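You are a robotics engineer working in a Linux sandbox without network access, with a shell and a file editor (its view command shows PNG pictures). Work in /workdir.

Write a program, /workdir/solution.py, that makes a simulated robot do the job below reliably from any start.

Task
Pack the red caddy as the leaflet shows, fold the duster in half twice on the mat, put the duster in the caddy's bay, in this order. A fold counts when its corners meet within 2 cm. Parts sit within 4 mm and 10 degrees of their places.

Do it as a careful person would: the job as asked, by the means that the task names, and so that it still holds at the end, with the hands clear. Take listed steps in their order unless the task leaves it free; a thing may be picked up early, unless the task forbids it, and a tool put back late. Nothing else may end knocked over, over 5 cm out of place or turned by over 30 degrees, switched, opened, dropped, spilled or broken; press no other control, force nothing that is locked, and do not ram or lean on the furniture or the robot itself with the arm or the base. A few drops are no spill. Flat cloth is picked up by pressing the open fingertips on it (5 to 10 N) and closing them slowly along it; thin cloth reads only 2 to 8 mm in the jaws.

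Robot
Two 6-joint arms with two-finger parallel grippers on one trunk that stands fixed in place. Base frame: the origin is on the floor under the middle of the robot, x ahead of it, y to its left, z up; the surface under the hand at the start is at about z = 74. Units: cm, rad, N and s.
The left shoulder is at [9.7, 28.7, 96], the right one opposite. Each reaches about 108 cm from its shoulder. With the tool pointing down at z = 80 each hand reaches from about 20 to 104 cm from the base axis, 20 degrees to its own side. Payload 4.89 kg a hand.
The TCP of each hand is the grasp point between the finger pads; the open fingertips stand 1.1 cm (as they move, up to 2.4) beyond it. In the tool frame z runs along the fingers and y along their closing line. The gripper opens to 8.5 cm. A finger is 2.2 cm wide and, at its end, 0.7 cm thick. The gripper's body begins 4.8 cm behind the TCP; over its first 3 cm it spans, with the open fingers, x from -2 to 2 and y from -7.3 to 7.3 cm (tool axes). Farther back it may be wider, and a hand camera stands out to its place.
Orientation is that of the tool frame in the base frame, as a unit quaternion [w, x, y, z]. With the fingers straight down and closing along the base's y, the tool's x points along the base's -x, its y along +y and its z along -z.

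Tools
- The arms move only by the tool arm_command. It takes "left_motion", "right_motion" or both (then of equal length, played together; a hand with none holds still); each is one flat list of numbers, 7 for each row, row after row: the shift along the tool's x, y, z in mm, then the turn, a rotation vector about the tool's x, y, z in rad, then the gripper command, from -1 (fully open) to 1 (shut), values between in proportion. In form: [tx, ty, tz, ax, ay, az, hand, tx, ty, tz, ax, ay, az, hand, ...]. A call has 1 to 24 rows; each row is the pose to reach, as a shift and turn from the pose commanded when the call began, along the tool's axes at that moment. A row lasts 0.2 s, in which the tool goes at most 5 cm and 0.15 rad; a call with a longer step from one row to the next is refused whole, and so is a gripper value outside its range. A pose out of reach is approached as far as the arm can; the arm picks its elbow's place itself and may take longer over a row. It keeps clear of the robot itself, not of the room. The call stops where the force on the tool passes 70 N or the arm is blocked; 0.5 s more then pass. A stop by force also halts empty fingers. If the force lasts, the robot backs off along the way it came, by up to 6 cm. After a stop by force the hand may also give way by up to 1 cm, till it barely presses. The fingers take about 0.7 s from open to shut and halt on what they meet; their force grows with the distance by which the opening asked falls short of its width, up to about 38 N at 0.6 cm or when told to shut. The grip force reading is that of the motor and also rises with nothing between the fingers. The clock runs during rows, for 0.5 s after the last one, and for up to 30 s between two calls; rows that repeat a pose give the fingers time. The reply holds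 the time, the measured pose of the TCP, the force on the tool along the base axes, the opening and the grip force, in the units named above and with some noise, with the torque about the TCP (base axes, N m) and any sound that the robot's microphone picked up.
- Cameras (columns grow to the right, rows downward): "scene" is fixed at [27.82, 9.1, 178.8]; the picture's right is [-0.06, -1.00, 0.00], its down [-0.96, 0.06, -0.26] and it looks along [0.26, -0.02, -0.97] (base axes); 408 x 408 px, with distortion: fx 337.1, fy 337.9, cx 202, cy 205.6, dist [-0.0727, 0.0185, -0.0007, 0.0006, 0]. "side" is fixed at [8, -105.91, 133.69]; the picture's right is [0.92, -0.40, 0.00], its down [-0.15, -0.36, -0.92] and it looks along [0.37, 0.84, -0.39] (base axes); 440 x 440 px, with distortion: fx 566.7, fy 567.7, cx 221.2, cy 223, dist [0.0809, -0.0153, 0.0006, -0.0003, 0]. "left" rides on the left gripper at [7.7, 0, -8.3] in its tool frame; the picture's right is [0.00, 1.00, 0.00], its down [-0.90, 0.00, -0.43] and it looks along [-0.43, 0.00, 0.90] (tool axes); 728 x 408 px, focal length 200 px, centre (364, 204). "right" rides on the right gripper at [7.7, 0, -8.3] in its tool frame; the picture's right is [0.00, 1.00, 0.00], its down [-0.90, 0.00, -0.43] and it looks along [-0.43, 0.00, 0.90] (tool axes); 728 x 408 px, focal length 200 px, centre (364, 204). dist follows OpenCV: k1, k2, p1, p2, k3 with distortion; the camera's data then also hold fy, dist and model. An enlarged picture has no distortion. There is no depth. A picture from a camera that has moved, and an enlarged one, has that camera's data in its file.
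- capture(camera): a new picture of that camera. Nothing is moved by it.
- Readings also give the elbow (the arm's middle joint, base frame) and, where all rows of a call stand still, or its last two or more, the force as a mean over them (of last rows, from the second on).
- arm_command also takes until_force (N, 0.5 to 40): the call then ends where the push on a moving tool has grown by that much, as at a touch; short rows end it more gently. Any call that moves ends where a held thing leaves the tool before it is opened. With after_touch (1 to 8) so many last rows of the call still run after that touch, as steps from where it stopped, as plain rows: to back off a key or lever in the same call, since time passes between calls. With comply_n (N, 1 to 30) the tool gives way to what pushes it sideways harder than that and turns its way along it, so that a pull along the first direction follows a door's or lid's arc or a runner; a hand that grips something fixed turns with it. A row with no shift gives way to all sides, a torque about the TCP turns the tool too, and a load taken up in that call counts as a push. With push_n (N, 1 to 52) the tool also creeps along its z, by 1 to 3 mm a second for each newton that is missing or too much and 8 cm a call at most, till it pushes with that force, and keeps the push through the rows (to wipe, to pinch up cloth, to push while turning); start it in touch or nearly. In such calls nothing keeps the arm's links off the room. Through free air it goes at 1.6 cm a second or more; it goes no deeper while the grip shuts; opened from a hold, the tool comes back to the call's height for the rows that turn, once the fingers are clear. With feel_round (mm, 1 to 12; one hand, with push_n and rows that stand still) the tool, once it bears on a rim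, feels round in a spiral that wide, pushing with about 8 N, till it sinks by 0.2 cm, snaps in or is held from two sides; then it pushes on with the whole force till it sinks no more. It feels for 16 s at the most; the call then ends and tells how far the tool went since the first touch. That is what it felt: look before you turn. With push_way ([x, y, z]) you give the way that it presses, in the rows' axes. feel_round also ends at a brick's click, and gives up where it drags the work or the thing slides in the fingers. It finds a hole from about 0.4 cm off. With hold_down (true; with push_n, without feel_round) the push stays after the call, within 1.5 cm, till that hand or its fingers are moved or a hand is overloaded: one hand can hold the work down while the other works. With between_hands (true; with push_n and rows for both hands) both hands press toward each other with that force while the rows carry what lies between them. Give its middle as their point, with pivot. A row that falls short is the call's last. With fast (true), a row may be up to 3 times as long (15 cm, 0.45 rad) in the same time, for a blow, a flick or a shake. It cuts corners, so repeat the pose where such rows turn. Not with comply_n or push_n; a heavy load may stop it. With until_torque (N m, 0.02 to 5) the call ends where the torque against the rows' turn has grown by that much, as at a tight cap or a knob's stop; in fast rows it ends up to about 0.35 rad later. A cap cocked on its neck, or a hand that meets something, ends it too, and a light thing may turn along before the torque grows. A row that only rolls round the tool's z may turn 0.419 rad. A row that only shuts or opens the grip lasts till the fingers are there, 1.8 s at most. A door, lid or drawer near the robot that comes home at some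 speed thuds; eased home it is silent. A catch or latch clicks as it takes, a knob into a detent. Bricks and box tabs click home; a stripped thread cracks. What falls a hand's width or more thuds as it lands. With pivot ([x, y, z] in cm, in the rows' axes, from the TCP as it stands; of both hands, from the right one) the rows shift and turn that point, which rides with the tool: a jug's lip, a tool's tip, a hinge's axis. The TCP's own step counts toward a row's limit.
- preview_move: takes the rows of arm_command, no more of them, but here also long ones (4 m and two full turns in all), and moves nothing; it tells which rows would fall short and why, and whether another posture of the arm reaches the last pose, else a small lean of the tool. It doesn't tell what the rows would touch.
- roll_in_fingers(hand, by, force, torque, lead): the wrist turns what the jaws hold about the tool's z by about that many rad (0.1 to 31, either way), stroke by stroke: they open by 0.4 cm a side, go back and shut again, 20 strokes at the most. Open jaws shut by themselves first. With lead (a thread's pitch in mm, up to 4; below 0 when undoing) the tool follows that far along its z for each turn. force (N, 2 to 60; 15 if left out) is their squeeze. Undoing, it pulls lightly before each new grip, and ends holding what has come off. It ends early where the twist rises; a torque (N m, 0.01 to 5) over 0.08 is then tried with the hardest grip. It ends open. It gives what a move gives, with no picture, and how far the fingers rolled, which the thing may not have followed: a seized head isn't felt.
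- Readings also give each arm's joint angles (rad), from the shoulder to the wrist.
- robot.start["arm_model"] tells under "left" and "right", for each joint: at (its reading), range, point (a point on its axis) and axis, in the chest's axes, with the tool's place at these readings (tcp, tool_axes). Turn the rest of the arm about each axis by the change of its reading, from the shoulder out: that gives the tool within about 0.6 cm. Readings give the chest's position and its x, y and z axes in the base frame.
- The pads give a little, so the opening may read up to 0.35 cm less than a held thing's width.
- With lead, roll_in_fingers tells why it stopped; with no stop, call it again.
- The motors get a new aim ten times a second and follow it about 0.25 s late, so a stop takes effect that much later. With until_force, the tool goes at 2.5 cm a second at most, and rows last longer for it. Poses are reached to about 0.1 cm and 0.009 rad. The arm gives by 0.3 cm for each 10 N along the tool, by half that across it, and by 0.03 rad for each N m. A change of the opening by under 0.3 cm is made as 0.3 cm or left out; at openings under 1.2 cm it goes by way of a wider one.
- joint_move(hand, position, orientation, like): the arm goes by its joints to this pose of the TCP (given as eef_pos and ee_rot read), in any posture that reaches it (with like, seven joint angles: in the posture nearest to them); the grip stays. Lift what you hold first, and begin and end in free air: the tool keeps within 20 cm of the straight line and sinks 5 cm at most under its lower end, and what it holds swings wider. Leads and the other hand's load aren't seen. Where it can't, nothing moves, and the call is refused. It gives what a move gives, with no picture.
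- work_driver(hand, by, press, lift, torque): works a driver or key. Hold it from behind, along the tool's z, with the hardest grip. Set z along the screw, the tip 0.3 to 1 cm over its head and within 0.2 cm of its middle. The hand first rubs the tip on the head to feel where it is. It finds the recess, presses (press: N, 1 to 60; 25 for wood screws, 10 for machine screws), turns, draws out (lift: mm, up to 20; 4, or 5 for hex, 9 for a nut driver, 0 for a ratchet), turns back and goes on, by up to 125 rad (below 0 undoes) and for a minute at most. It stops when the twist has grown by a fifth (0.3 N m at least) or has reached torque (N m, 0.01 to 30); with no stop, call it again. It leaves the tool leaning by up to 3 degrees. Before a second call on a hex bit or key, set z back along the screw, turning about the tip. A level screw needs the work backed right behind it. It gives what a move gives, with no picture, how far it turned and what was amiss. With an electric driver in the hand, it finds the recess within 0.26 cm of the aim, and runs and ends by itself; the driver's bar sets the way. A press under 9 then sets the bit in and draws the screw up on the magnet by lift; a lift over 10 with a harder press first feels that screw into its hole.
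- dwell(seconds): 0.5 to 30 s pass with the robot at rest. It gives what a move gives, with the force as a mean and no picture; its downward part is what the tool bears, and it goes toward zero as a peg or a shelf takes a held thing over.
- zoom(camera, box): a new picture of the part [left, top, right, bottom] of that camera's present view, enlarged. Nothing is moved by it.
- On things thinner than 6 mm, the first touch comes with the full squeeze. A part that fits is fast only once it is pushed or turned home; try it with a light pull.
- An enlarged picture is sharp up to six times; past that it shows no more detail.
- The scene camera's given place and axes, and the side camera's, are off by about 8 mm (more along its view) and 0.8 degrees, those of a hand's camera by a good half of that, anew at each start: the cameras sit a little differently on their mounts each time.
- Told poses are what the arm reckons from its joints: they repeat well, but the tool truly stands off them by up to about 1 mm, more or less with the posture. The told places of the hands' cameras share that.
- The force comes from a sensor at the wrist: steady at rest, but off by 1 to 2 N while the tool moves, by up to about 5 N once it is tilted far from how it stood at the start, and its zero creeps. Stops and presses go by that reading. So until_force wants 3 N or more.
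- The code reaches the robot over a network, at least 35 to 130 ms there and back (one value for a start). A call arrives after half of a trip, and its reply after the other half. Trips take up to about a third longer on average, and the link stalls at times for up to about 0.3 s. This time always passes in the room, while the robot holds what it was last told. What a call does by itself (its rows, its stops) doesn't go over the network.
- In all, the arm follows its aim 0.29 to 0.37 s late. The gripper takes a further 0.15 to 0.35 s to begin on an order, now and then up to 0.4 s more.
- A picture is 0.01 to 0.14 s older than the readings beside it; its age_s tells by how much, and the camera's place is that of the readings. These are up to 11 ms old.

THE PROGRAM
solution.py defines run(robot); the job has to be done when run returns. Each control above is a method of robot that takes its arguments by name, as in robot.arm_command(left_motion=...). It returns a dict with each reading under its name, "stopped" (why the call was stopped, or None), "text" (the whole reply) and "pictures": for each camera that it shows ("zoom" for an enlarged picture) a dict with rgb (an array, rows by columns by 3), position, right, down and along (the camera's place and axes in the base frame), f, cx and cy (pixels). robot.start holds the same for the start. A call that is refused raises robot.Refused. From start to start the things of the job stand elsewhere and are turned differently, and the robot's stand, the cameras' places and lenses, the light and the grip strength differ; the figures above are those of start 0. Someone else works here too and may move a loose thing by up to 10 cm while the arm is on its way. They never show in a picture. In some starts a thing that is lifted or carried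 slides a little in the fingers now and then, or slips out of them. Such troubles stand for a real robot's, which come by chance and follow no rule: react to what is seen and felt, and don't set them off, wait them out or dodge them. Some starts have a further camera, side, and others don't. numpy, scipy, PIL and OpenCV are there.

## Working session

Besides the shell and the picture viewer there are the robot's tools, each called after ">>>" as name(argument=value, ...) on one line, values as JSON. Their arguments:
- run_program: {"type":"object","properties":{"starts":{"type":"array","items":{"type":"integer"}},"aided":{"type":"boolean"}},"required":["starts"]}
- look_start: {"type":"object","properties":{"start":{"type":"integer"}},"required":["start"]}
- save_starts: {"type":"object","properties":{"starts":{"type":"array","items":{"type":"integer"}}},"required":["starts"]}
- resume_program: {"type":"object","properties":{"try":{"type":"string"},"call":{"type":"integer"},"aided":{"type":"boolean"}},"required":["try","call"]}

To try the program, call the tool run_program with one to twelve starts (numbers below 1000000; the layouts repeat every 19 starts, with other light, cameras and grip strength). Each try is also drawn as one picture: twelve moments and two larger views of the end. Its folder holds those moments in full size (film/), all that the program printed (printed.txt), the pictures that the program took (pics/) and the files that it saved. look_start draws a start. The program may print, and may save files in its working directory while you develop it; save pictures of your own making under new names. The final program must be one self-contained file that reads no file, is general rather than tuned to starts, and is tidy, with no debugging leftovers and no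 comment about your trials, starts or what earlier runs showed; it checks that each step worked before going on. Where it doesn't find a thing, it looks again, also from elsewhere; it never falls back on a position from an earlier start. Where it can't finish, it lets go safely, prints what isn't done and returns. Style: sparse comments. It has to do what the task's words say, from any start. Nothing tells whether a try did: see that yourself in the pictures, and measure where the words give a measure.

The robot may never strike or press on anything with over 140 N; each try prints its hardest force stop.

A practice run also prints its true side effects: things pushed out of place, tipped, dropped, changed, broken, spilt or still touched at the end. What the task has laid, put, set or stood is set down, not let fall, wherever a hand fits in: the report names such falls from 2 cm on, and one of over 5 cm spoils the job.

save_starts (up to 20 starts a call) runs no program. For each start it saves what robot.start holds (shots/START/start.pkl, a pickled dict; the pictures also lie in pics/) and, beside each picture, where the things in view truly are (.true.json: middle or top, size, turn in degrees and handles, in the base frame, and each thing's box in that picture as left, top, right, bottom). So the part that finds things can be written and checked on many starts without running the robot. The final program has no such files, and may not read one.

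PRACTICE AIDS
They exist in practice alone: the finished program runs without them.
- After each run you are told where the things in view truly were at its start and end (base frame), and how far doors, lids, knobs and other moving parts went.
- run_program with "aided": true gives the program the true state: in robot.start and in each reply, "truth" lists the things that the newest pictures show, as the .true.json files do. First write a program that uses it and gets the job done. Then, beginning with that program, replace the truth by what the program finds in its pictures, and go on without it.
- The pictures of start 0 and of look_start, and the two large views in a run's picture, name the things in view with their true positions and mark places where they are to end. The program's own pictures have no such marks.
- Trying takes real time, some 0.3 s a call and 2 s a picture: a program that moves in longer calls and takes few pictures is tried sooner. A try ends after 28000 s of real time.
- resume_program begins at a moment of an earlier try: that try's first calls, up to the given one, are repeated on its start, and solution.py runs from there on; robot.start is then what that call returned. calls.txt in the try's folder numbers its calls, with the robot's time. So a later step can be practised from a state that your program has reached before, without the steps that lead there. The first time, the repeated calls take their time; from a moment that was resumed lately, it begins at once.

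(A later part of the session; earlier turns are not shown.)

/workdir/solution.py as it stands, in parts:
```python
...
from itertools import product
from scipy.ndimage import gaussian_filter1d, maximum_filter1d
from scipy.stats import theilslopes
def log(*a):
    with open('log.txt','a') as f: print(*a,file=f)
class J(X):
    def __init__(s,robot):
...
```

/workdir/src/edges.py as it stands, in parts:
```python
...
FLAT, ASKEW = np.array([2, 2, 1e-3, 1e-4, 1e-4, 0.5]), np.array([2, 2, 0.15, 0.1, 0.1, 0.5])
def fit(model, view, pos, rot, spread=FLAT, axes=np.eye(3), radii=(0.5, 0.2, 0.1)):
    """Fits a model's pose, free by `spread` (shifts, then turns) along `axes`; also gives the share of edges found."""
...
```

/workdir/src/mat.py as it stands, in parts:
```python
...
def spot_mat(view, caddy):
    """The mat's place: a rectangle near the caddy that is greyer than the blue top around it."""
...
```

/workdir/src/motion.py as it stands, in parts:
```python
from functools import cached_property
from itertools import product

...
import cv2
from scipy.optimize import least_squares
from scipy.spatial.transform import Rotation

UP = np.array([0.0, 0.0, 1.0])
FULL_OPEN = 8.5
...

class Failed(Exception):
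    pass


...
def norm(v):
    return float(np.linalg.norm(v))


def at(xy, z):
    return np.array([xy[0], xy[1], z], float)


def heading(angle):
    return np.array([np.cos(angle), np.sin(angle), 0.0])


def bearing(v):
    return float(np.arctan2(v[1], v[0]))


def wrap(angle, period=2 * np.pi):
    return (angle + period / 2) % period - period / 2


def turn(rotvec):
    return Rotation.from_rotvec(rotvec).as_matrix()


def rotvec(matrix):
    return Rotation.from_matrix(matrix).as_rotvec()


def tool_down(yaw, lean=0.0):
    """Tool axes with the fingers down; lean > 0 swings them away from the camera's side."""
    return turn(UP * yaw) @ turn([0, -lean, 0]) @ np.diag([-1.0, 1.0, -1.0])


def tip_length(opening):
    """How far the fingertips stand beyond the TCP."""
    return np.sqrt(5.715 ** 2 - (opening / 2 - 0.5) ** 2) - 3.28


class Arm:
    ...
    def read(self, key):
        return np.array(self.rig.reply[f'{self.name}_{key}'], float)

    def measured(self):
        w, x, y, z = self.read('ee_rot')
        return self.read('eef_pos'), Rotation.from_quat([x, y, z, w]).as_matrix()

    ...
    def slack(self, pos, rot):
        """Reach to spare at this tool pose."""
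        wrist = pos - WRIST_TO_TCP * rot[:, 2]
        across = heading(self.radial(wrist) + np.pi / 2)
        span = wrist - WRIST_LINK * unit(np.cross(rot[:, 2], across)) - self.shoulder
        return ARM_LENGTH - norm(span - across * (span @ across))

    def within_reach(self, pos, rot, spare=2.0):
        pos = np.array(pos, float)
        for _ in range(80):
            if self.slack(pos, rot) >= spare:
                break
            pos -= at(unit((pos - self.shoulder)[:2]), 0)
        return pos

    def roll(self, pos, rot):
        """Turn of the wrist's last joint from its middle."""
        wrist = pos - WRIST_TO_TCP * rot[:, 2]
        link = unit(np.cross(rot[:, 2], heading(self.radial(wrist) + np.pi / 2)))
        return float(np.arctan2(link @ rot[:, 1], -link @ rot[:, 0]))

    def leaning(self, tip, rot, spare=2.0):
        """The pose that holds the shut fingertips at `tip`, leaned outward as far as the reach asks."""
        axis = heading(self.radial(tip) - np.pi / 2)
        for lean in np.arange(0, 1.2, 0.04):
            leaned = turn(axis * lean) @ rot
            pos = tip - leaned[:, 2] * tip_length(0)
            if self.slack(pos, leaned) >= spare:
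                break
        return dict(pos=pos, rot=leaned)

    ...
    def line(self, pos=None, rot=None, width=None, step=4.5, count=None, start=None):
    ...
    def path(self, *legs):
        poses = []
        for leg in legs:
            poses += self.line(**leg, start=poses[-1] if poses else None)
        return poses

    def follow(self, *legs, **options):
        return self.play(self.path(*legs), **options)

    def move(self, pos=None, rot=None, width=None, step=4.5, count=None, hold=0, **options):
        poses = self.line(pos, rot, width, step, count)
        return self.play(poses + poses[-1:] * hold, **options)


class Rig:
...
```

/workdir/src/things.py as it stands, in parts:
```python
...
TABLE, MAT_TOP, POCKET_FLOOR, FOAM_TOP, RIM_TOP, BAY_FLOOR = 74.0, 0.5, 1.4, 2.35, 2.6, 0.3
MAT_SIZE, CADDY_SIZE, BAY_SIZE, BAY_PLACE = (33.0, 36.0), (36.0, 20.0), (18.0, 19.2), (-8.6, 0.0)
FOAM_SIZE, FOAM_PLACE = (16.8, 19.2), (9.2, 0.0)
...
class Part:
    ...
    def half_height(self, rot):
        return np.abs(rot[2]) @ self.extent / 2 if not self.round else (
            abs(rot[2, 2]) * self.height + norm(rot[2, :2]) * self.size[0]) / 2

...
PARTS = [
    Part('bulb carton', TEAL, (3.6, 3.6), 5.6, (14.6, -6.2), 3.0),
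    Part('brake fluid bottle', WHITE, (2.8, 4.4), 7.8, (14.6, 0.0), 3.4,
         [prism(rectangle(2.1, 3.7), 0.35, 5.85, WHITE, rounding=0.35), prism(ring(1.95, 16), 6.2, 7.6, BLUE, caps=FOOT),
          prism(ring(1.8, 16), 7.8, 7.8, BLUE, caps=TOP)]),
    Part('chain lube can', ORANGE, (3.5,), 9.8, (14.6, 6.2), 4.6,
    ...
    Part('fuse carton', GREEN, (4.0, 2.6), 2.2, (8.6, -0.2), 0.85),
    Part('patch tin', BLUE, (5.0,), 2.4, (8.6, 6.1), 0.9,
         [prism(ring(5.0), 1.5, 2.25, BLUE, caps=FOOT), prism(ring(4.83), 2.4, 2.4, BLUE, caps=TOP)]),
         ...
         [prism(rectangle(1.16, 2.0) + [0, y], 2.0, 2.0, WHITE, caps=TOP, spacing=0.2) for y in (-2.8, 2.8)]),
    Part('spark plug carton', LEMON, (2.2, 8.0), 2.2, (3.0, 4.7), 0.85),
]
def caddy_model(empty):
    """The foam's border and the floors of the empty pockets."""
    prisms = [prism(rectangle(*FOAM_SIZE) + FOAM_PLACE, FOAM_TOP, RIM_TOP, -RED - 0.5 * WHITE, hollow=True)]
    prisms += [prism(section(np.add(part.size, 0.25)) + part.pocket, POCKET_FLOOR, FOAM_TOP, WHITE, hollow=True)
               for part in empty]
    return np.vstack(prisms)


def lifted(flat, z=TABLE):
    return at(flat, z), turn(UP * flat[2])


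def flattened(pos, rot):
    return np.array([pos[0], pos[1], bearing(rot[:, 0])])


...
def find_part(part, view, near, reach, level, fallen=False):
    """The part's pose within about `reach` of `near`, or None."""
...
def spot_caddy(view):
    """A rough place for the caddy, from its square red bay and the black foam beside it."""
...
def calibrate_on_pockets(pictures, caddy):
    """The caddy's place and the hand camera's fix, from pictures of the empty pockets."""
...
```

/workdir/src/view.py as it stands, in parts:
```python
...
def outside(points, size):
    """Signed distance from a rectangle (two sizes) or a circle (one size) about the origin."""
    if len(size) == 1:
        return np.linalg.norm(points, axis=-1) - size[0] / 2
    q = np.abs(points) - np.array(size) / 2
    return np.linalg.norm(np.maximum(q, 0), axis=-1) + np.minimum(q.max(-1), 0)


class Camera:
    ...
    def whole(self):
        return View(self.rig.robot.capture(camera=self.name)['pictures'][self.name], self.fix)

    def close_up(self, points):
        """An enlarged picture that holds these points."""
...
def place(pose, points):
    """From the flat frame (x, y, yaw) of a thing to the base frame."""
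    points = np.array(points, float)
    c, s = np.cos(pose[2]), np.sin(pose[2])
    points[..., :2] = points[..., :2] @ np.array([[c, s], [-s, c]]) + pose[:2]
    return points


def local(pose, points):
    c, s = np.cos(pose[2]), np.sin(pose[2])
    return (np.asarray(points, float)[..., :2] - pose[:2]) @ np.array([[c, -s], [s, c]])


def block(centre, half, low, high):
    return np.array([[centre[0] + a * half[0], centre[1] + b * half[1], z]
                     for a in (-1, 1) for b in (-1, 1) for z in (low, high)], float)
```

```bash
cd /workdir; ls shots/9/pics shots/4/pics | tr '\n' ' '; python - <<'E'
import cv2,glob,numpy as np
ims=[]
for s in (9,4,13):
    for c in ('scene','side','left'):
        f=glob.glob(f'/workdir/shots/{s}/pics/*{c}.png')
        im=cv2.imread(f[0]) if f else np.zeros((400,400,3),np.uint8)
        k=min(620/im.shape[1],440/im.shape[0]); im=cv2.resize(im,None,fx=k,fy=k); p=np.zeros((440,620,3),np.uint8); p[:im.shape[0],:im.shape[1]]=im; ims.append(p)
cv2.imwrite('/workdir/w/a.png',np.vstack([np.hstack(ims[i:i+3]) for i in (0,3,6)]))
E
```

```text
shots/4/pics: 000_left.json 000_left.png 000_left.true.json 000_right.json 000_right.png 000_right.true.json 000_scene.json 000_scene.png 000_scene.true.json 000_side.json 000_side.png 000_side.true.json  shots/9/pics: 000_left.json 000_left.png 000_left.true.json 000_right.json 000_right.png 000_right.true.json 000_scene.json 000_scene.png 000_scene.true.json 000_side.json 000_side.png 000_side.true.json 
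```

View /workdir/w/a.png

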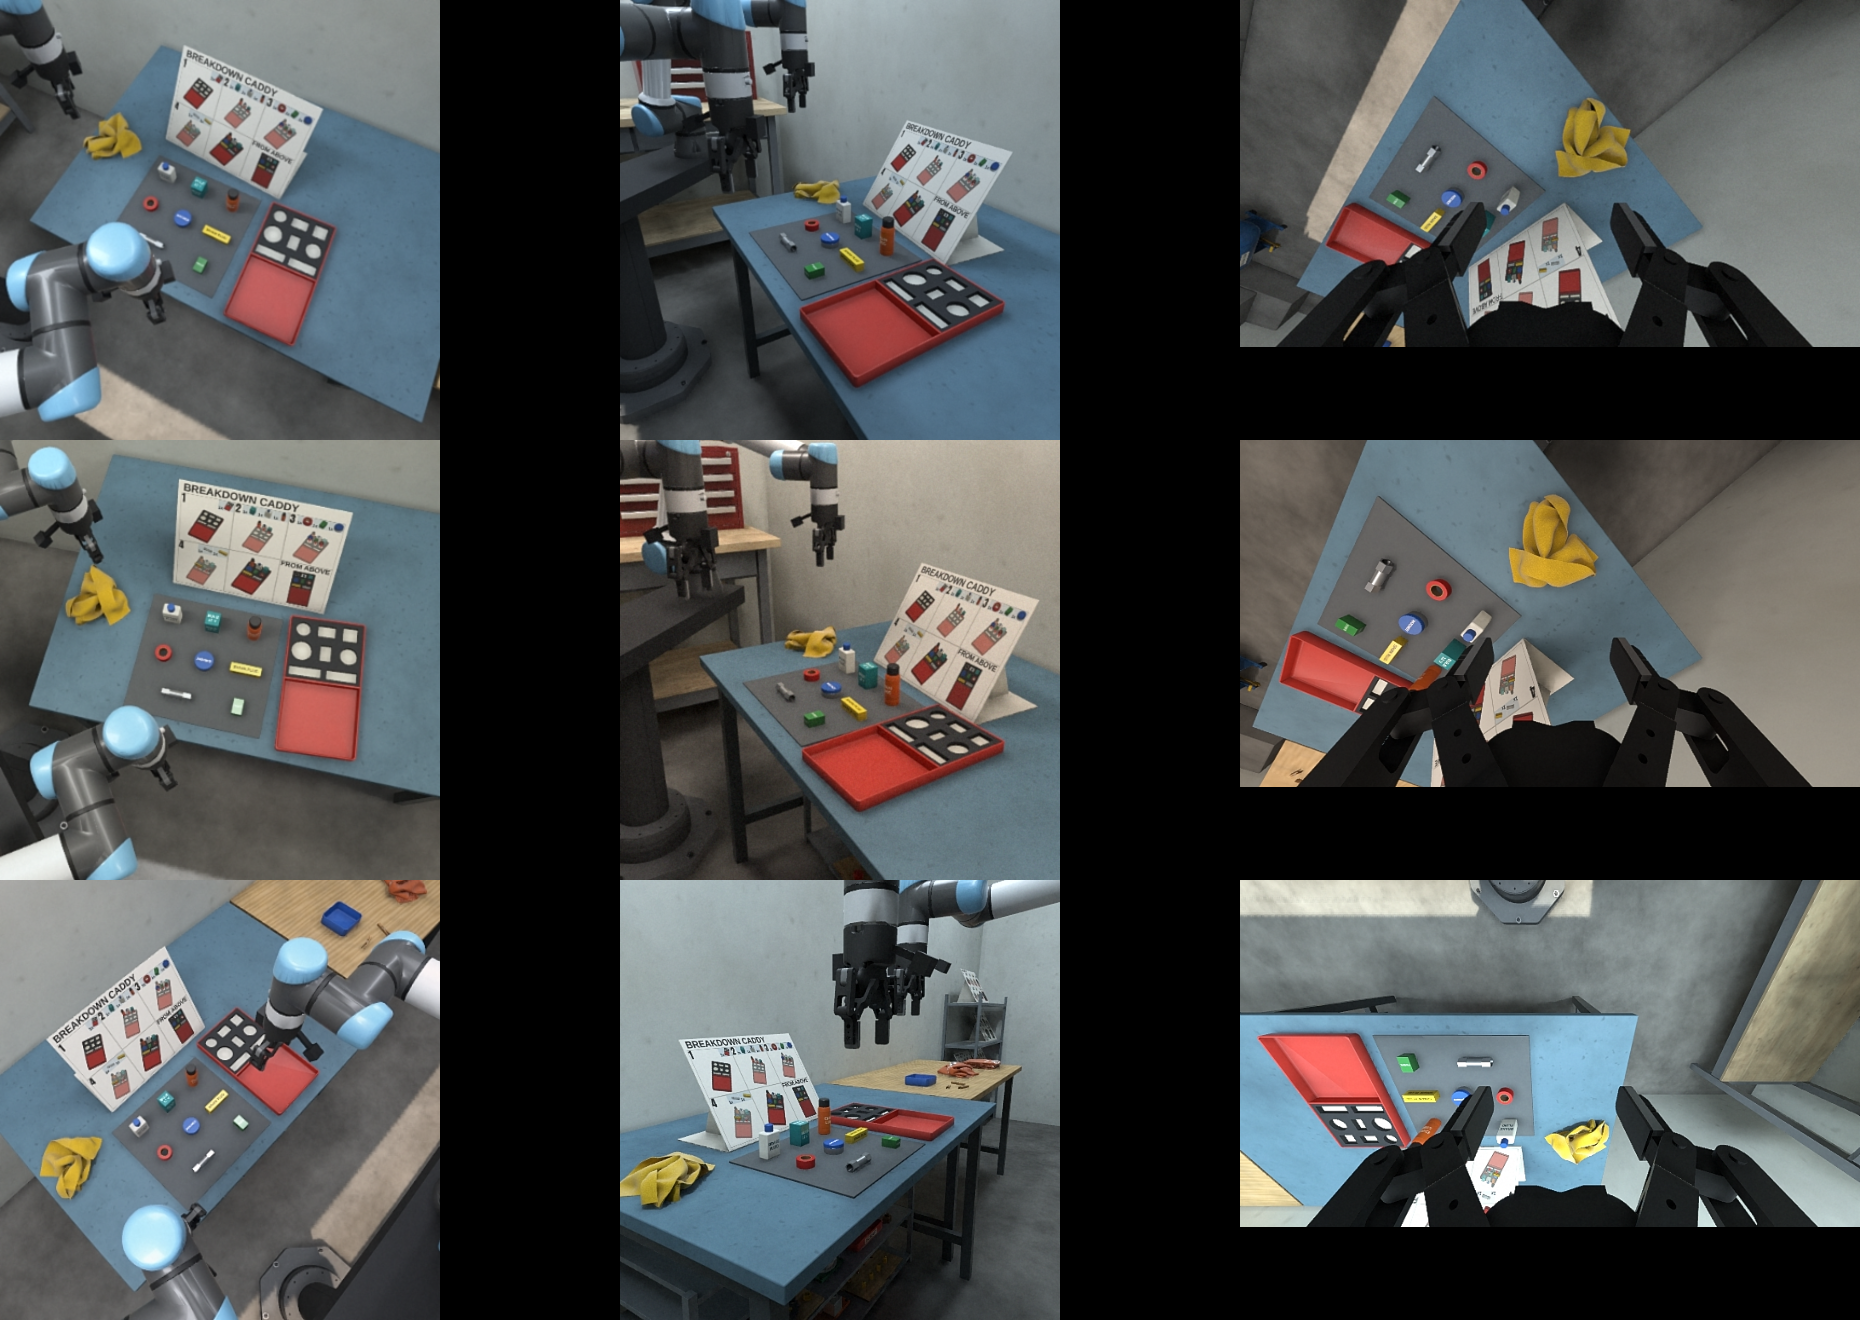

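```bash
cd /workdir; cat > src/pack.py <<'E'


@lru_cache
def hand_points(width):
    """Points on the fingers, the gripper's body, the camera and the wrist, in the tool's frame."""
    half, tip, body = width / 2, tip_length(width), 4.5 + width / 3
    layers = [(z, 1.1, half + 0.1, half + 0.75) for z in (tip, tip - 1.2, -1.0)]
    layers += [(-2.4, 1.6, half, half + 1.8), (-3.6, 2, half, half + 2.8), (-4.8, 2, 0, body), (-7.8, 3.8, 0, body)]
    points = [(x, side * y, z) for z, thick, inner, outer in layers for side in (-1, 1) for x in (-thick, 0, thick)
              for y in np.linspace(inner, outer, int(outer - inner) + 2)]
    points += [(x, y, z) for x, z in ((4.5, -10), (5.6, -7.2), (7.7, -7.4), (9.9, -8.6)) for y in (-2.4, -0.8, 0.8, 2.4)]
    return np.array(points + [at(4.6 * heading(a), z) for a in np.arange(0, 6.2, 0.4) for z in (-10, -16, -22)])


def room_left(points, obstacles):
    return min(float(np.maximum(outside(local(pose, points), size), points[..., 2] - top).min())
               for pose, size, top in obstacles)


def tilt(rot):
    return float(np.arccos(min(abs(rot[2, 2]), 1)))


class Grip:
    """How a part sits in the hand: its middle and its axes in the tool's frame."""

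    def __init__(self, part, pos, rot, width):
        self.part, self.width = part, width
        self.offset, self.axes = rot.T @ (part.pos - pos), rot.T @ part.rot

    def tool_for(self, pos, rot):
        tool = rot @ self.axes.T
        return pos - tool @ self.offset, tool

    def part_for(self, pos, rot):
        return pos + rot @ self.offset, rot @ self.axes


class Packer:
    TRAVEL = TABLE + 16

    def __init__(self, job):
        self.job, self.arm, self.camera = job, job.rig.right, job.hand_camera
        self.packed = []
        self.grip = None

    def go(self, *legs, **options):
        stopped = self.arm.follow(*legs, **options)
        if stopped:
            raise Failed(f'a move was stopped ({stopped})')

    def travel(self, pos, rot, width=None):
        """Goes to a pose over the top of everything on the table."""
        arm, height = self.arm, max(self.TRAVEL, pos[2])
        self.go(dict(pos=arm.within_reach(at(arm.pos, max(arm.pos[2], self.TRAVEL)), arm.rot, 0.3)),
                dict(pos=arm.within_reach(at(pos, height), rot, 0.3), rot=rot, width=width), dict(pos=pos), dict(count=1))

    def look_from_above(self, xy, height, yaw=None, width=None):
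        yaw = self.job.caddy[2] if yaw is None else yaw
        pose = self.arm.leaning(at(xy, TABLE + height), tool_down(yaw), most=0.3)
        self.travel(self.arm.within_reach(pose['pos'], pose['rot']), pose['rot'], width)

    def level(self, point):
        caddy = local(self.job.caddy, point)
        if outside(caddy, CADDY_SIZE) < 0:
            return TABLE + (FOAM_TOP if caddy[0] > 0.4 else BAY_FLOOR)
        return TABLE + (MAT_TOP if outside(local(self.job.mat, point), MAT_SIZE) < 0 else 0)

    def obstacles(self, but, caddy=True):
        mat, box = self.job.mat, self.job.caddy
        found = [(np.r_[place(mat, [34.5 + height / 3, -5]), mat[2]], (30, 48), TABLE + height + 6) for height in range(0, 26, 6)]
        if caddy:
            walls = [((x, 0), (0.4, 20)) for x in (-17.8, 0.6, 17.8)] + [((0, y), (36, 0.4)) for y in (-9.8, 9.8)]
            found += [(np.r_[place(box, xy), box[2]], size, TABLE + RIM_TOP) for xy, size in walls]
        for part in PARTS:
            if part is not but and part.pos is not None:
                yaw = bearing(part.rot[:, np.abs(part.rot[2, :2]).argmin()])
                size = (np.abs(turn(-UP * yaw) @ part.rot) @ part.extent)[:2]
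                found.append((np.r_[part.pos[:2], yaw], part.size if part.round and tilt(part.rot) < 0.2 else size,
                              part.pos[2] + part.half_height(part.rot)))
        return found

    def seat(self, part):
        return place(self.job.caddy, at(part.pocket, TABLE + POCKET_FLOOR + part.height / 2))

    def calibrate(self):
        """Looks at the empty pockets from several sides, which gives the caddy's place and trues the hand camera."""
        job, pictures = self.job, []
        for xy, yaw in (((3, 6), 0.0), ((8, -4), 1.3), ((9, 3), -1.3), ((2, -7), 0.0)):
            self.look_from_above(place(job.caddy, xy), 16, job.caddy[2] + yaw, FULL_OPEN)
            pictures.append(self.camera.close_up(self.foam(1.5)).picture)
        caddy, fix, share = calibrate_on_pockets(pictures, job.caddy)
        log('calibrate', caddy.round(3), fix.round(3), round(share, 2))  #DBG
        if share > 0.45:
            job.caddy, self.camera.fix = caddy, fix
        return share > 0.45

    def foam(self, margin=0.5):
        return place(self.job.caddy, block(FOAM_PLACE, np.array(FOAM_SIZE) / 2 + margin, TABLE + 2, TABLE + 3))

    def track_caddy(self, view):
        model = caddy_model([part for part in PARTS if part not in self.packed])
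        for radius in (0.6, 2.0):
            pos, rot, share = fit(model, view, *lifted(self.job.caddy), radii=(radius, radius / 2, 0.25, 0.1))
            log(f'   caddy {(flattened(pos, rot) - self.job.caddy).round(3)} {share:.2f}')  #DBG
            if share > 0.3:
                self.job.caddy = flattened(pos, rot)
                for part in self.packed:
                    part.pos = self.seat(part)
                return True
        return False

    def search(self, part, view, near, reach):
        for fallen in (False, True):
            pose = find_part(part, view, near, reach, self.level, fallen)
            if pose:
                part.pos, part.rot = pose
                return True
        return False

    def survey(self, parts):
        """Looks for parts all over the mat and around it, from one place after another."""
        mat, missing = self.job.mat, list(parts)
        for xy in ((2, 0), (4, -26), (4, 18), (-12, -10), (8, -8)):
            self.look_from_above(place(mat, xy), 23, mat[2], 0.0)
            view = self.camera.close_up(place(mat, block(xy, (23, 25), TABLE, TABLE)))
            missing = [part for part in missing if not self.search(part, view, place(mat, xy), 26)]
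            if not missing:
                return
        raise Failed(f'the {missing[0].name} was not found')

    def see(self, part, reach):
        return self.camera.close_up(part.pos + block((0, 0), [reach + max(part.extent) / 2] * 2, -part.height / 2, part.height / 2))

    def grips(self, part):
        """Ways to take the part as it lies, with their tool poses."""
        upright = tilt(part.rot) < 0.8
        if part.round and upright:
            ways = [(heading(self.job.caddy[2] + a), part.size[0]) for a in np.arange(12) * np.pi / 6]
        elif part.round:
            ways = [(side * np.cross(UP, part.rot[:, 2]), part.size[0]) for side in (1, -1)]
        else:
            ways = [(side * part.rot[:, k], part.size[k]) for k in (0, 1) for side in (1, -1)
                    if part.size[k] < 6 and abs(part.rot[2, k]) < 0.7]
        contact = part.pos + part.rot[:, 2] * (part.grip_height + 1 - part.height / 2) * (part.height > 3)
        lowest = max(part.pos[2] - part.half_height(part.rot) + (part.grip_height if upright else 0.3), self.level(part.pos) + 0.15)
        for (closing, width), lean in product(ways, np.arange(-6, 7) * 0.15):
            rot = tool_down(bearing(closing) - np.pi / 2, lean)
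            tip = contact + rot[:, 2]
            tip[2] = max(tip[2], lowest + 1.1 * abs(rot[2, 0]))
            yield tip - rot[:, 2] * tip_length(width), rot, width

    def plan(self, part, goal, yaws):
        """The plainest grip that reaches and has room both here and at the goal: its pose, width, opening and end yaw."""
        arm, options = self.arm, []
        for pos, rot, width in self.grips(part):
            grip = Grip(part, pos, rot, width)
            for yaw in yaws:
                end = grip.tool_for(goal, turn(UP * yaw))
                if min(arm.slack(p + UP * up, r) for p, r in ((pos, rot), end) for up in (0, 5)) > 1.2 and -end[1][2, 2] > 0.6:
                    rolls = np.abs([arm.roll(pos, rot), arm.roll(*end)])
                    spin = norm(rotvec(end[1] @ rot.T)) + abs(wrap(bearing(end[1][:, 1]) - self.job.caddy[2], np.pi / 2))
                    if rolls.max() < 2.7:
                        options.append((2 * (tilt(rot) + tilt(end[1])) + 0.2 * rolls.sum() + 0.6 * spin, pos, rot, width, yaw, end))
        here, there = self.obstacles(part), self.obstacles(part, caddy=False)
        for margin, extra in ((0.8, 2.8), (0.4, 1.4), (-0.3, 1.0)):
            for _, pos, rot, width, yaw, end in sorted(options, key=lambda option: option[0]):
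                start = pos + hand_points(width + extra) @ rot.T
                finish = end[0] + hand_points(width + 0.8) @ end[1].T
                if (room_left(start, here) > margin and room_left(finish, there) > min(margin, 0.5)
                        and start[:, 2].min() > self.level(pos) - 0.6 and finish[:, 2].min() > self.level(goal) - 0.6):
                    return pos, rot, width, width + extra, yaw
        return None

    def goal_for(self, part):
        """Where the part goes next: its pocket, or first a free place on the mat if it doesn't stand square."""
        caddy, mat = self.job.caddy, self.job.mat
        if tilt(part.rot) < 0.06 and self.level(part.pos) < TABLE + 1:
            turns = np.arange(0, 6.2, np.pi / 6 if part.round else part.period)
            plan = self.plan(part, self.seat(part), (bearing(part.rot[:, 0]) if part.round else caddy[2]) + turns)
            if plan:
                return None, plan
        spots = [place(mat, [x, y, TABLE + MAT_TOP + part.height / 2]) for x in range(-11, 8, 3) for y in range(-12, 13, 3)]
        others = self.obstacles(part)
        for spot in sorted(spots, key=lambda spot: 0.1 * norm(spot - part.pos) - min(9, room_left(at(spot, TABLE), others)))[:6]:
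            plan = self.plan(part, spot, mat[2] + np.arange(12) * np.pi / 6)
            if plan:
                return spot, plan
        raise Failed(f'no way to take the {part.name}')

    def approach(self, part):
        """Brings the open fingers round the part, following it if it has been moved."""
        arm = self.arm
        for _ in range(6):
            spot, (pos, rot, width, opening, yaw) = self.goal_for(part)
            rise = part.pos[2] + part.half_height(part.rot) + 2.5 + 1.1 * abs(rot[2, 0]) - (pos + rot[:, 2] * 2.4)[2]
            self.travel(arm.within_reach(pos + rise * UP, rot, 0.3), rot, opening)
            expected = part.pos
            if not (self.search(part, self.see(part, 3), part.pos, 3) or self.search(part, self.camera.whole(), part.pos, 14)):
                self.survey([part])
            self.job.note('hover', part)  #DBG
            spot, (pos, aligned, width, opening, yaw) = self.goal_for(part)
            if norm(part.pos - expected) > 1.5 or norm(rotvec(aligned @ rot.T)) > 0.3:
                continue
            arm.move(arm.within_reach(pos + rise * UP, aligned, 0.3), aligned, opening, hold=1)
            if arm.move(pos, step=1.0, until_force=5):
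                continue
            expected = part.pos
            spread = ASKEW if tilt(part.rot) > 0.01 and self.level(part.pos) > TABLE + 1 else FLAT
            part.pos, part.rot, share = fit(part.model, self.see(part, 2), part.pos, part.rot, spread)
            self.job.note(f'down {share:.2f}', part)  #DBG
            if share > 0.45 and norm(part.pos - expected) < 0.5:
                return spot, width, yaw
            arm.move(pos + rise * UP, step=2)
        raise Failed(f'the {part.name} could not be approached')

    def take(self, part, width):
        self.arm.move(width=0)
        pos, rot = self.arm.measured()
        part.pos = part.pos - rot[:, 1] * ((part.pos - pos) @ rot[:, 1])
        if not part.round:
            part.rot = turn(UP * wrap(bearing(rot[:, 1]) - bearing(part.rot[:, np.abs(rot[:, 1] @ part.rot).argmax()]), np.pi)) @ part.rot
        self.grip = Grip(part, pos, rot, self.arm.opening)
        if abs(self.arm.opening - width) > 0.55:
            raise Failed(f'the {part.name} was not gripped squarely')

    def check_grip(self):
        """Measures how far the part has slid or tipped in the fingers."""
        grip, arm, part = self.grip, self.arm, self.grip.part
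        tool = arm.measured()
        part.pos, part.rot = grip.part_for(*tool)
        if abs(arm.opening - grip.width) > 0.33:
            raise Failed(f'the {part.name} slipped')
        view, level = self.see(part, 1), tool_down(bearing(tool[1][:, 1]) - np.pi / 2)
        spread = np.array([0.004, 0.02, 1, 1e-4, 0.05 if max(part.extent) > 7 else 1e-4, 1e-4])
        fits = [fit(part.model, view, part.pos - UP * drop, part.rot, spread, level) for drop in (0, 0.7, 1.4)]
        pos, rot, share = max(fits, key=lambda found: found[2])
        log(f'   grip {(level.T @ (pos - part.pos)).round(2)} tip {rotvec(rot @ part.rot.T) @ level[:, 1]:.3f} {share:.2f}')  #DBG
        if share < 0.4:
            raise Failed(f'the {part.name} has turned in the fingers')
        slid, tipped = pos[2] - part.pos[2], rotvec(rot @ part.rot.T) @ level[:, 1]
        part.pos = part.pos + UP * slid
        if abs(tipped) > 0.04:
            part.rot = rot
        grip.offset, grip.axes = tool[1].T @ (part.pos - tool[0]), tool[1].T @ part.rot

    def carry(self, goal, yaw):
        """Takes the held part to just over the goal by the lowest way that has room."""
        grip, arm, part = self.grip, self.arm, self.grip.part
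        end, rot = grip.tool_for(goal, turn(UP * yaw))
        body = grip.offset + block((0, 0), part.extent / 2, -part.height / 2, part.height / 2) @ grip.axes.T
        cloud = np.vstack([hand_points(round(grip.width, 1)), np.linspace(body, np.roll(body, 2, 0), 5).reshape(-1, 3)])
        low = max(TABLE + RIM_TOP + 1 - (body @ r.T)[:, 2].min() for r in (arm.rot, rot))
        obstacles, back = self.obstacles(part), -heading(self.job.mat[2])
        for rise, detour in product((0, 1.5, 3, 6, 9, 13), (0, 2, 4, 6, 8)):
            first, last = at(arm.pos, max(low + rise, arm.pos[2])), at(end, low + rise)
            legs = [dict(pos=first, step=1.5), dict(pos=first + detour * back, step=2.2),
                    dict(pos=last + detour * back, rot=rot, step=2.2), dict(pos=last, step=2.2), dict(count=1)]
            way = arm.path(*legs)[len(arm.line(**legs[0])) - 1:]
            if room_left(np.array([p + cloud @ r.T for p, r, _ in way]), obstacles) > 0.45:
                break
        log(f'   route {rise} {detour}')  #DBG
        self.go(*legs)

    def insert(self, yaw):
        """Lowers the held part into its pocket, trying again a little aside while it meets the foam."""
        arm, part = self.arm, self.grip.part
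        yaw -= self.job.caddy[2]
        for aside in [(0, 0), (0, 0)] + [size * heading(a)[:2] for size in (0.16, 0.32) for a in np.array([0, 4, 2, 6, 1, 5, 3, 7]) * np.pi / 4]:
            self.check_grip()
            if not self.track_caddy(self.camera.close_up(self.foam())):
                raise Failed('the caddy is not where it was')
            pos, rot = self.grip.tool_for(self.seat(part) + at(aside, 0), turn(UP * (self.job.caddy[2] + yaw)))
            self.go(dict(pos=at(pos, max(arm.pos[2], pos[2] + 1.4)), rot=rot, step=1.0), dict(pos=pos + 1.4 * UP, step=1.0), dict(count=1))
            arm.move(pos - 0.15 * UP, step=0.17, until_force=3.5)
            self.job.note(f'touch {arm.pos[2] - pos[2]:.2f} F {arm.read("contact_force")} M {arm.read("torque")}', part)  #DBG
            if arm.pos[2] - pos[2] < 0.55:
                return
            self.go(dict(pos=pos + 1.6 * UP, step=0.8), dict(count=1))
        raise Failed(f'the {part.name} does not go into its pocket')

    def let_go(self):
        arm, grip = self.arm, self.grip
        part, self.grip = grip.part, None
        part.pos, part.rot = grip.part_for(*arm.measured())
        arm.move(width=grip.width + 0.8)
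        rise = max(6, part.pos[2] + part.half_height(part.rot) + 4.5 - arm.pos[2])
        arm.follow(dict(pos=arm.within_reach(arm.pos + rise * UP, arm.rot, 0.3), step=2.5), dict(count=1))

    def set_down(self):
        """Lowers whatever is in the hand until it rests on something, and lets go."""
        arm = self.arm
        if arm.opening > 0.3:
            depth = (arm.pos + hand_points(round(arm.opening, 1)) @ arm.rot.T)[:, 2].min() - TABLE
            arm.move(arm.pos - depth * UP, step=0.4, until_force=3.5)
        self.let_go()

    def is_seated(self, part, view):
        seat, rot = self.seat(part), turn(UP * self.job.caddy[2])
        model = part.model[part.model[:, 2] + part.height / 2 > FOAM_TOP - POCKET_FLOOR]
        pos, found, share = fit(model, view, seat, rot, radii=(0.4, 0.2, 0.1))
        log(f'   seated? {part.name} {norm(pos - seat):.2f} {share:.2f}')  #DBG
        return share > 0.55 and norm(pos - seat) < 0.3

    def pack(self, part):
        for _ in range(8):
            try:
                spot, width, yaw = self.approach(part)
                self.take(part, width)
                self.go(dict(pos=self.arm.pos + 1.5 * UP, step=1.0), dict(count=1))
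                self.check_grip()
                self.carry(self.seat(part) if spot is None else spot, yaw)
                if spot is not None:
                    self.set_down()
                    continue
                self.insert(yaw)
                self.let_go()
                self.packed.append(part)
                view = self.camera.close_up(self.foam())
                self.track_caddy(view)
                self.job.note('left', part)  #DBG
                if self.is_seated(part, view):
                    return
                self.packed.remove(part)
            except Failed as trouble:
                print(f'Trying again: {trouble}.')
                self.job.note(f'TROUBLE {trouble}', part)  #DBG
                if self.grip:
                    self.set_down()
        raise Failed(f'the {part.name} is not in its pocket')

    def pack_all(self):
        self.survey(PARTS)
        for _ in range(3):
            for part in PARTS:
                if part not in self.packed:
                    self.pack(part)
            self.look_from_above(place(self.job.caddy, (10, 0)), 20, width=FULL_OPEN)
            view = self.camera.close_up(self.foam(2))
            self.track_caddy(view)
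            self.packed = [part for part in PARTS if self.is_seated(part, view)]
            if len(self.packed) == len(PARTS):
                return
        raise Failed('not all parts sit in their pockets')
E
cat > src/job.py <<'E'


class Job:
    def __init__(self, robot):
        self.rig = Rig(robot)
        self.scene, self.hand_camera = Camera(self.rig, 'scene'), Camera(self.rig, 'right', self.rig.right)
        self.caddy = self.mat = None
        self.packer = Packer(self)

    def stand_aside(self, arm):
        arm.follow(dict(pos=at(arm.pos, max(arm.pos[2], 104))), dict(pos=[36, arm.side * 60, 106], rot=tool_down(0)))

    def sightings(self):
        """Pictures of the table, the cheapest first."""
        yield self.hand_camera.whole()
        yield self.scene.whole()
        self.stand_aside(self.rig.right)
        yield self.scene.whole()
        for spot in ((55, -30), (75, -30), (60, 0)):
            self.rig.right.move([*spot, 108], tool_down(0), hold=1)
            yield self.hand_camera.whole()

    def find_caddy(self):
        for view in self.sightings():
            self.caddy = spot_caddy(view)
            if self.caddy is None:
                continue
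            self.packer.look_from_above(place(self.caddy, (0, 0)), 28, width=FULL_OPEN)
            closer = spot_caddy(self.hand_camera.whole())
            self.caddy = self.caddy if closer is None else closer
            if self.packer.calibrate():
                return
        raise Failed('the caddy was not found')

    def find_mat(self):
        for aside in (28, 0, -28):
            self.packer.look_from_above(place(self.caddy, (0, aside)), 32, width=0.0)
            self.mat = spot_mat(self.hand_camera.whole(), self.caddy)
            if self.mat is not None:
                return
        raise Failed('the mat was not found')

    def truth(self):  #DBG
        return {t['name']: t for t in self.rig.reply.get('truth', [])}  #DBG

    def note(self, tag, part):  #DBG
        t = self.truth().get(part.name)  #DBG
        log(part.name[:8], tag, 't', self.rig.reply['clock'], 'w', self.rig.right.opening, f'lean {tilt(self.rig.right.rot):.2f}', part.pos.round(2), *([(t['centre'] - part.pos).round(2), t['yaw'], t['tilt']] if t else []))  #DBG


def run(robot):
    job = Job(robot)
    try:
        job.stand_aside(job.rig.left)
        job.find_caddy()
        job.find_mat()
        log('mat', job.mat)  #DBG
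        job.packer.pack_all()
    except Failed as trouble:
        print(f'Not done: {trouble}.')
E
python - <<'E'
s=open('/workdir/src/motion.py').read()
s=s.replace("from functools import cached_property\n","from functools import cached_property, lru_cache\n")
s=s.replace("from scipy.optimize import least_squares\nfrom scipy.spatial.transform import Rotation\n","from scipy.ndimage import gaussian_filter1d, maximum_filter1d\nfrom scipy.optimize import least_squares\nfrom scipy.spatial.transform import Rotation\nfrom scipy.stats import theilslopes\n")
s=s.replace("def leaning(self, tip, rot, spare=2.0):","def leaning(self, tip, rot, spare=2.0, most=1.2):").replace("np.arange(0, 1.2, 0.04)","np.arange(0, most, 0.04)")
s=s.replace("class Failed(Exception):","def log(*words):  #DBG\n    with open('log.txt', 'a') as file:  #DBG\n        print(*words, file=file)  #DBG\n  #DBG\n  #DBG\nclass Failed(Exception):")
open('/workdir/src/motion.py','w').write(s)
s=open('/workdir/src/things.py').read()
s=s.replace("(8.6, 6.1), 0.9","(8.6, 6.1), 1.15").replace("(3.0, 4.7), 0.85","(3.0, 4.7), 1.0")
open('/workdir/src/things.py','w').write(s)
E
cat > w/build.sh <<'E'
cd /workdir; cat src/motion.py src/view.py src/edges.py src/things.py src/mat.py src/pack.py src/cloth.py src/job.py "$@" > solution.py; python -c "import solution"
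E
sh w/build.sh
```

```text
(no output)
```

>>> run_program(starts=[13], aided=true)

```text
start 13: the program ran to its end; ended at 263 s after 192 calls; force stops 0; side effects: none; picture: runs/029_start13/film.png
truly, at the start (base frame, cm): breakdown caddy middle [76.5, -38.5, 75.3], turned -90.0 degrees; chain lube can middle [86.0, -18.5, 79.4], turned -90.0 degrees; brake fluid bottle middle [86.0, 3.5, 78.4], turned -90.0 degrees; bulb carton middle [86.0, -7.5, 77.3], turned -90.0 degrees; patch tin middle [75.5, -7.5, 75.7], turned -90.0 degrees; fuse carton middle [65.5, -18.5, 75.6], turned -90.0 degrees; tape roll middle [75.5, 3.5, 75.4], turned -90.0 degrees; spark plug carton middle [75.5, -18.5, 75.6], turned -90.0 degrees; box spanner middle [65.5, -2.5, 75.5], turned -90.0 degrees; duster middle [92.3, 24.4, 76.0], its own corners [[85.7, 31.3, 75.3], [90.9, 24.9, 74.2], [88.4, 19.4, 77.6], [97.4, 33.9, 74.1]], 29% lying open; mat top [75.5, -7.5, 74.5], turned -90.0 degrees; caddy's bay top [67.9, -38.5, 74.3], turned -90.0 degrees; rubber mat middle [75.5, -7.5, 74.2], turned -90.0 degrees
truly, at the end (base frame, cm): breakdown caddy middle [76.5, -38.5, 75.3], turned -90.0 degrees; chain lube can middle [91.2, -32.3, 80.3], turned -76.0 degrees; brake fluid bottle middle [91.1, -38.5, 79.3], turned -92.0 degrees; bulb carton middle [91.1, -44.7, 78.2], turned -90.0 degrees; patch tin middle [85.2, -32.3, 76.6], turned -89.0 degrees; fuse carton middle [84.8, -38.6, 77.0], turned -90.0 degrees; tape roll middle [85.2, -44.6, 76.3], turned -61.0 degrees; spark plug carton middle [79.6, -33.8, 76.5], turned -90.0 degrees; box spanner middle [79.7, -43.3, 76.4], turned -90.0 degrees; duster middle [92.3, 24.4, 76.0],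 its own corners [[85.7, 31.3, 75.3], [90.9, 24.9, 74.2], [88.4, 19.4, 77.6], [97.4, 33.9, 74.1]], 29% lying open; mat top [75.5, -7.5, 74.5], turned -90.0 degrees; caddy's bay top [67.9, -38.5, 74.3], turned -90.0 degrees; leaflet middle [106.7, -14.8, 87.3], turned -89.0 degrees; rubber mat middle [75.5, -7.5, 74.2], turned -90.0 degrees
Trying again: the brake fluid bottle could not be approached.
```

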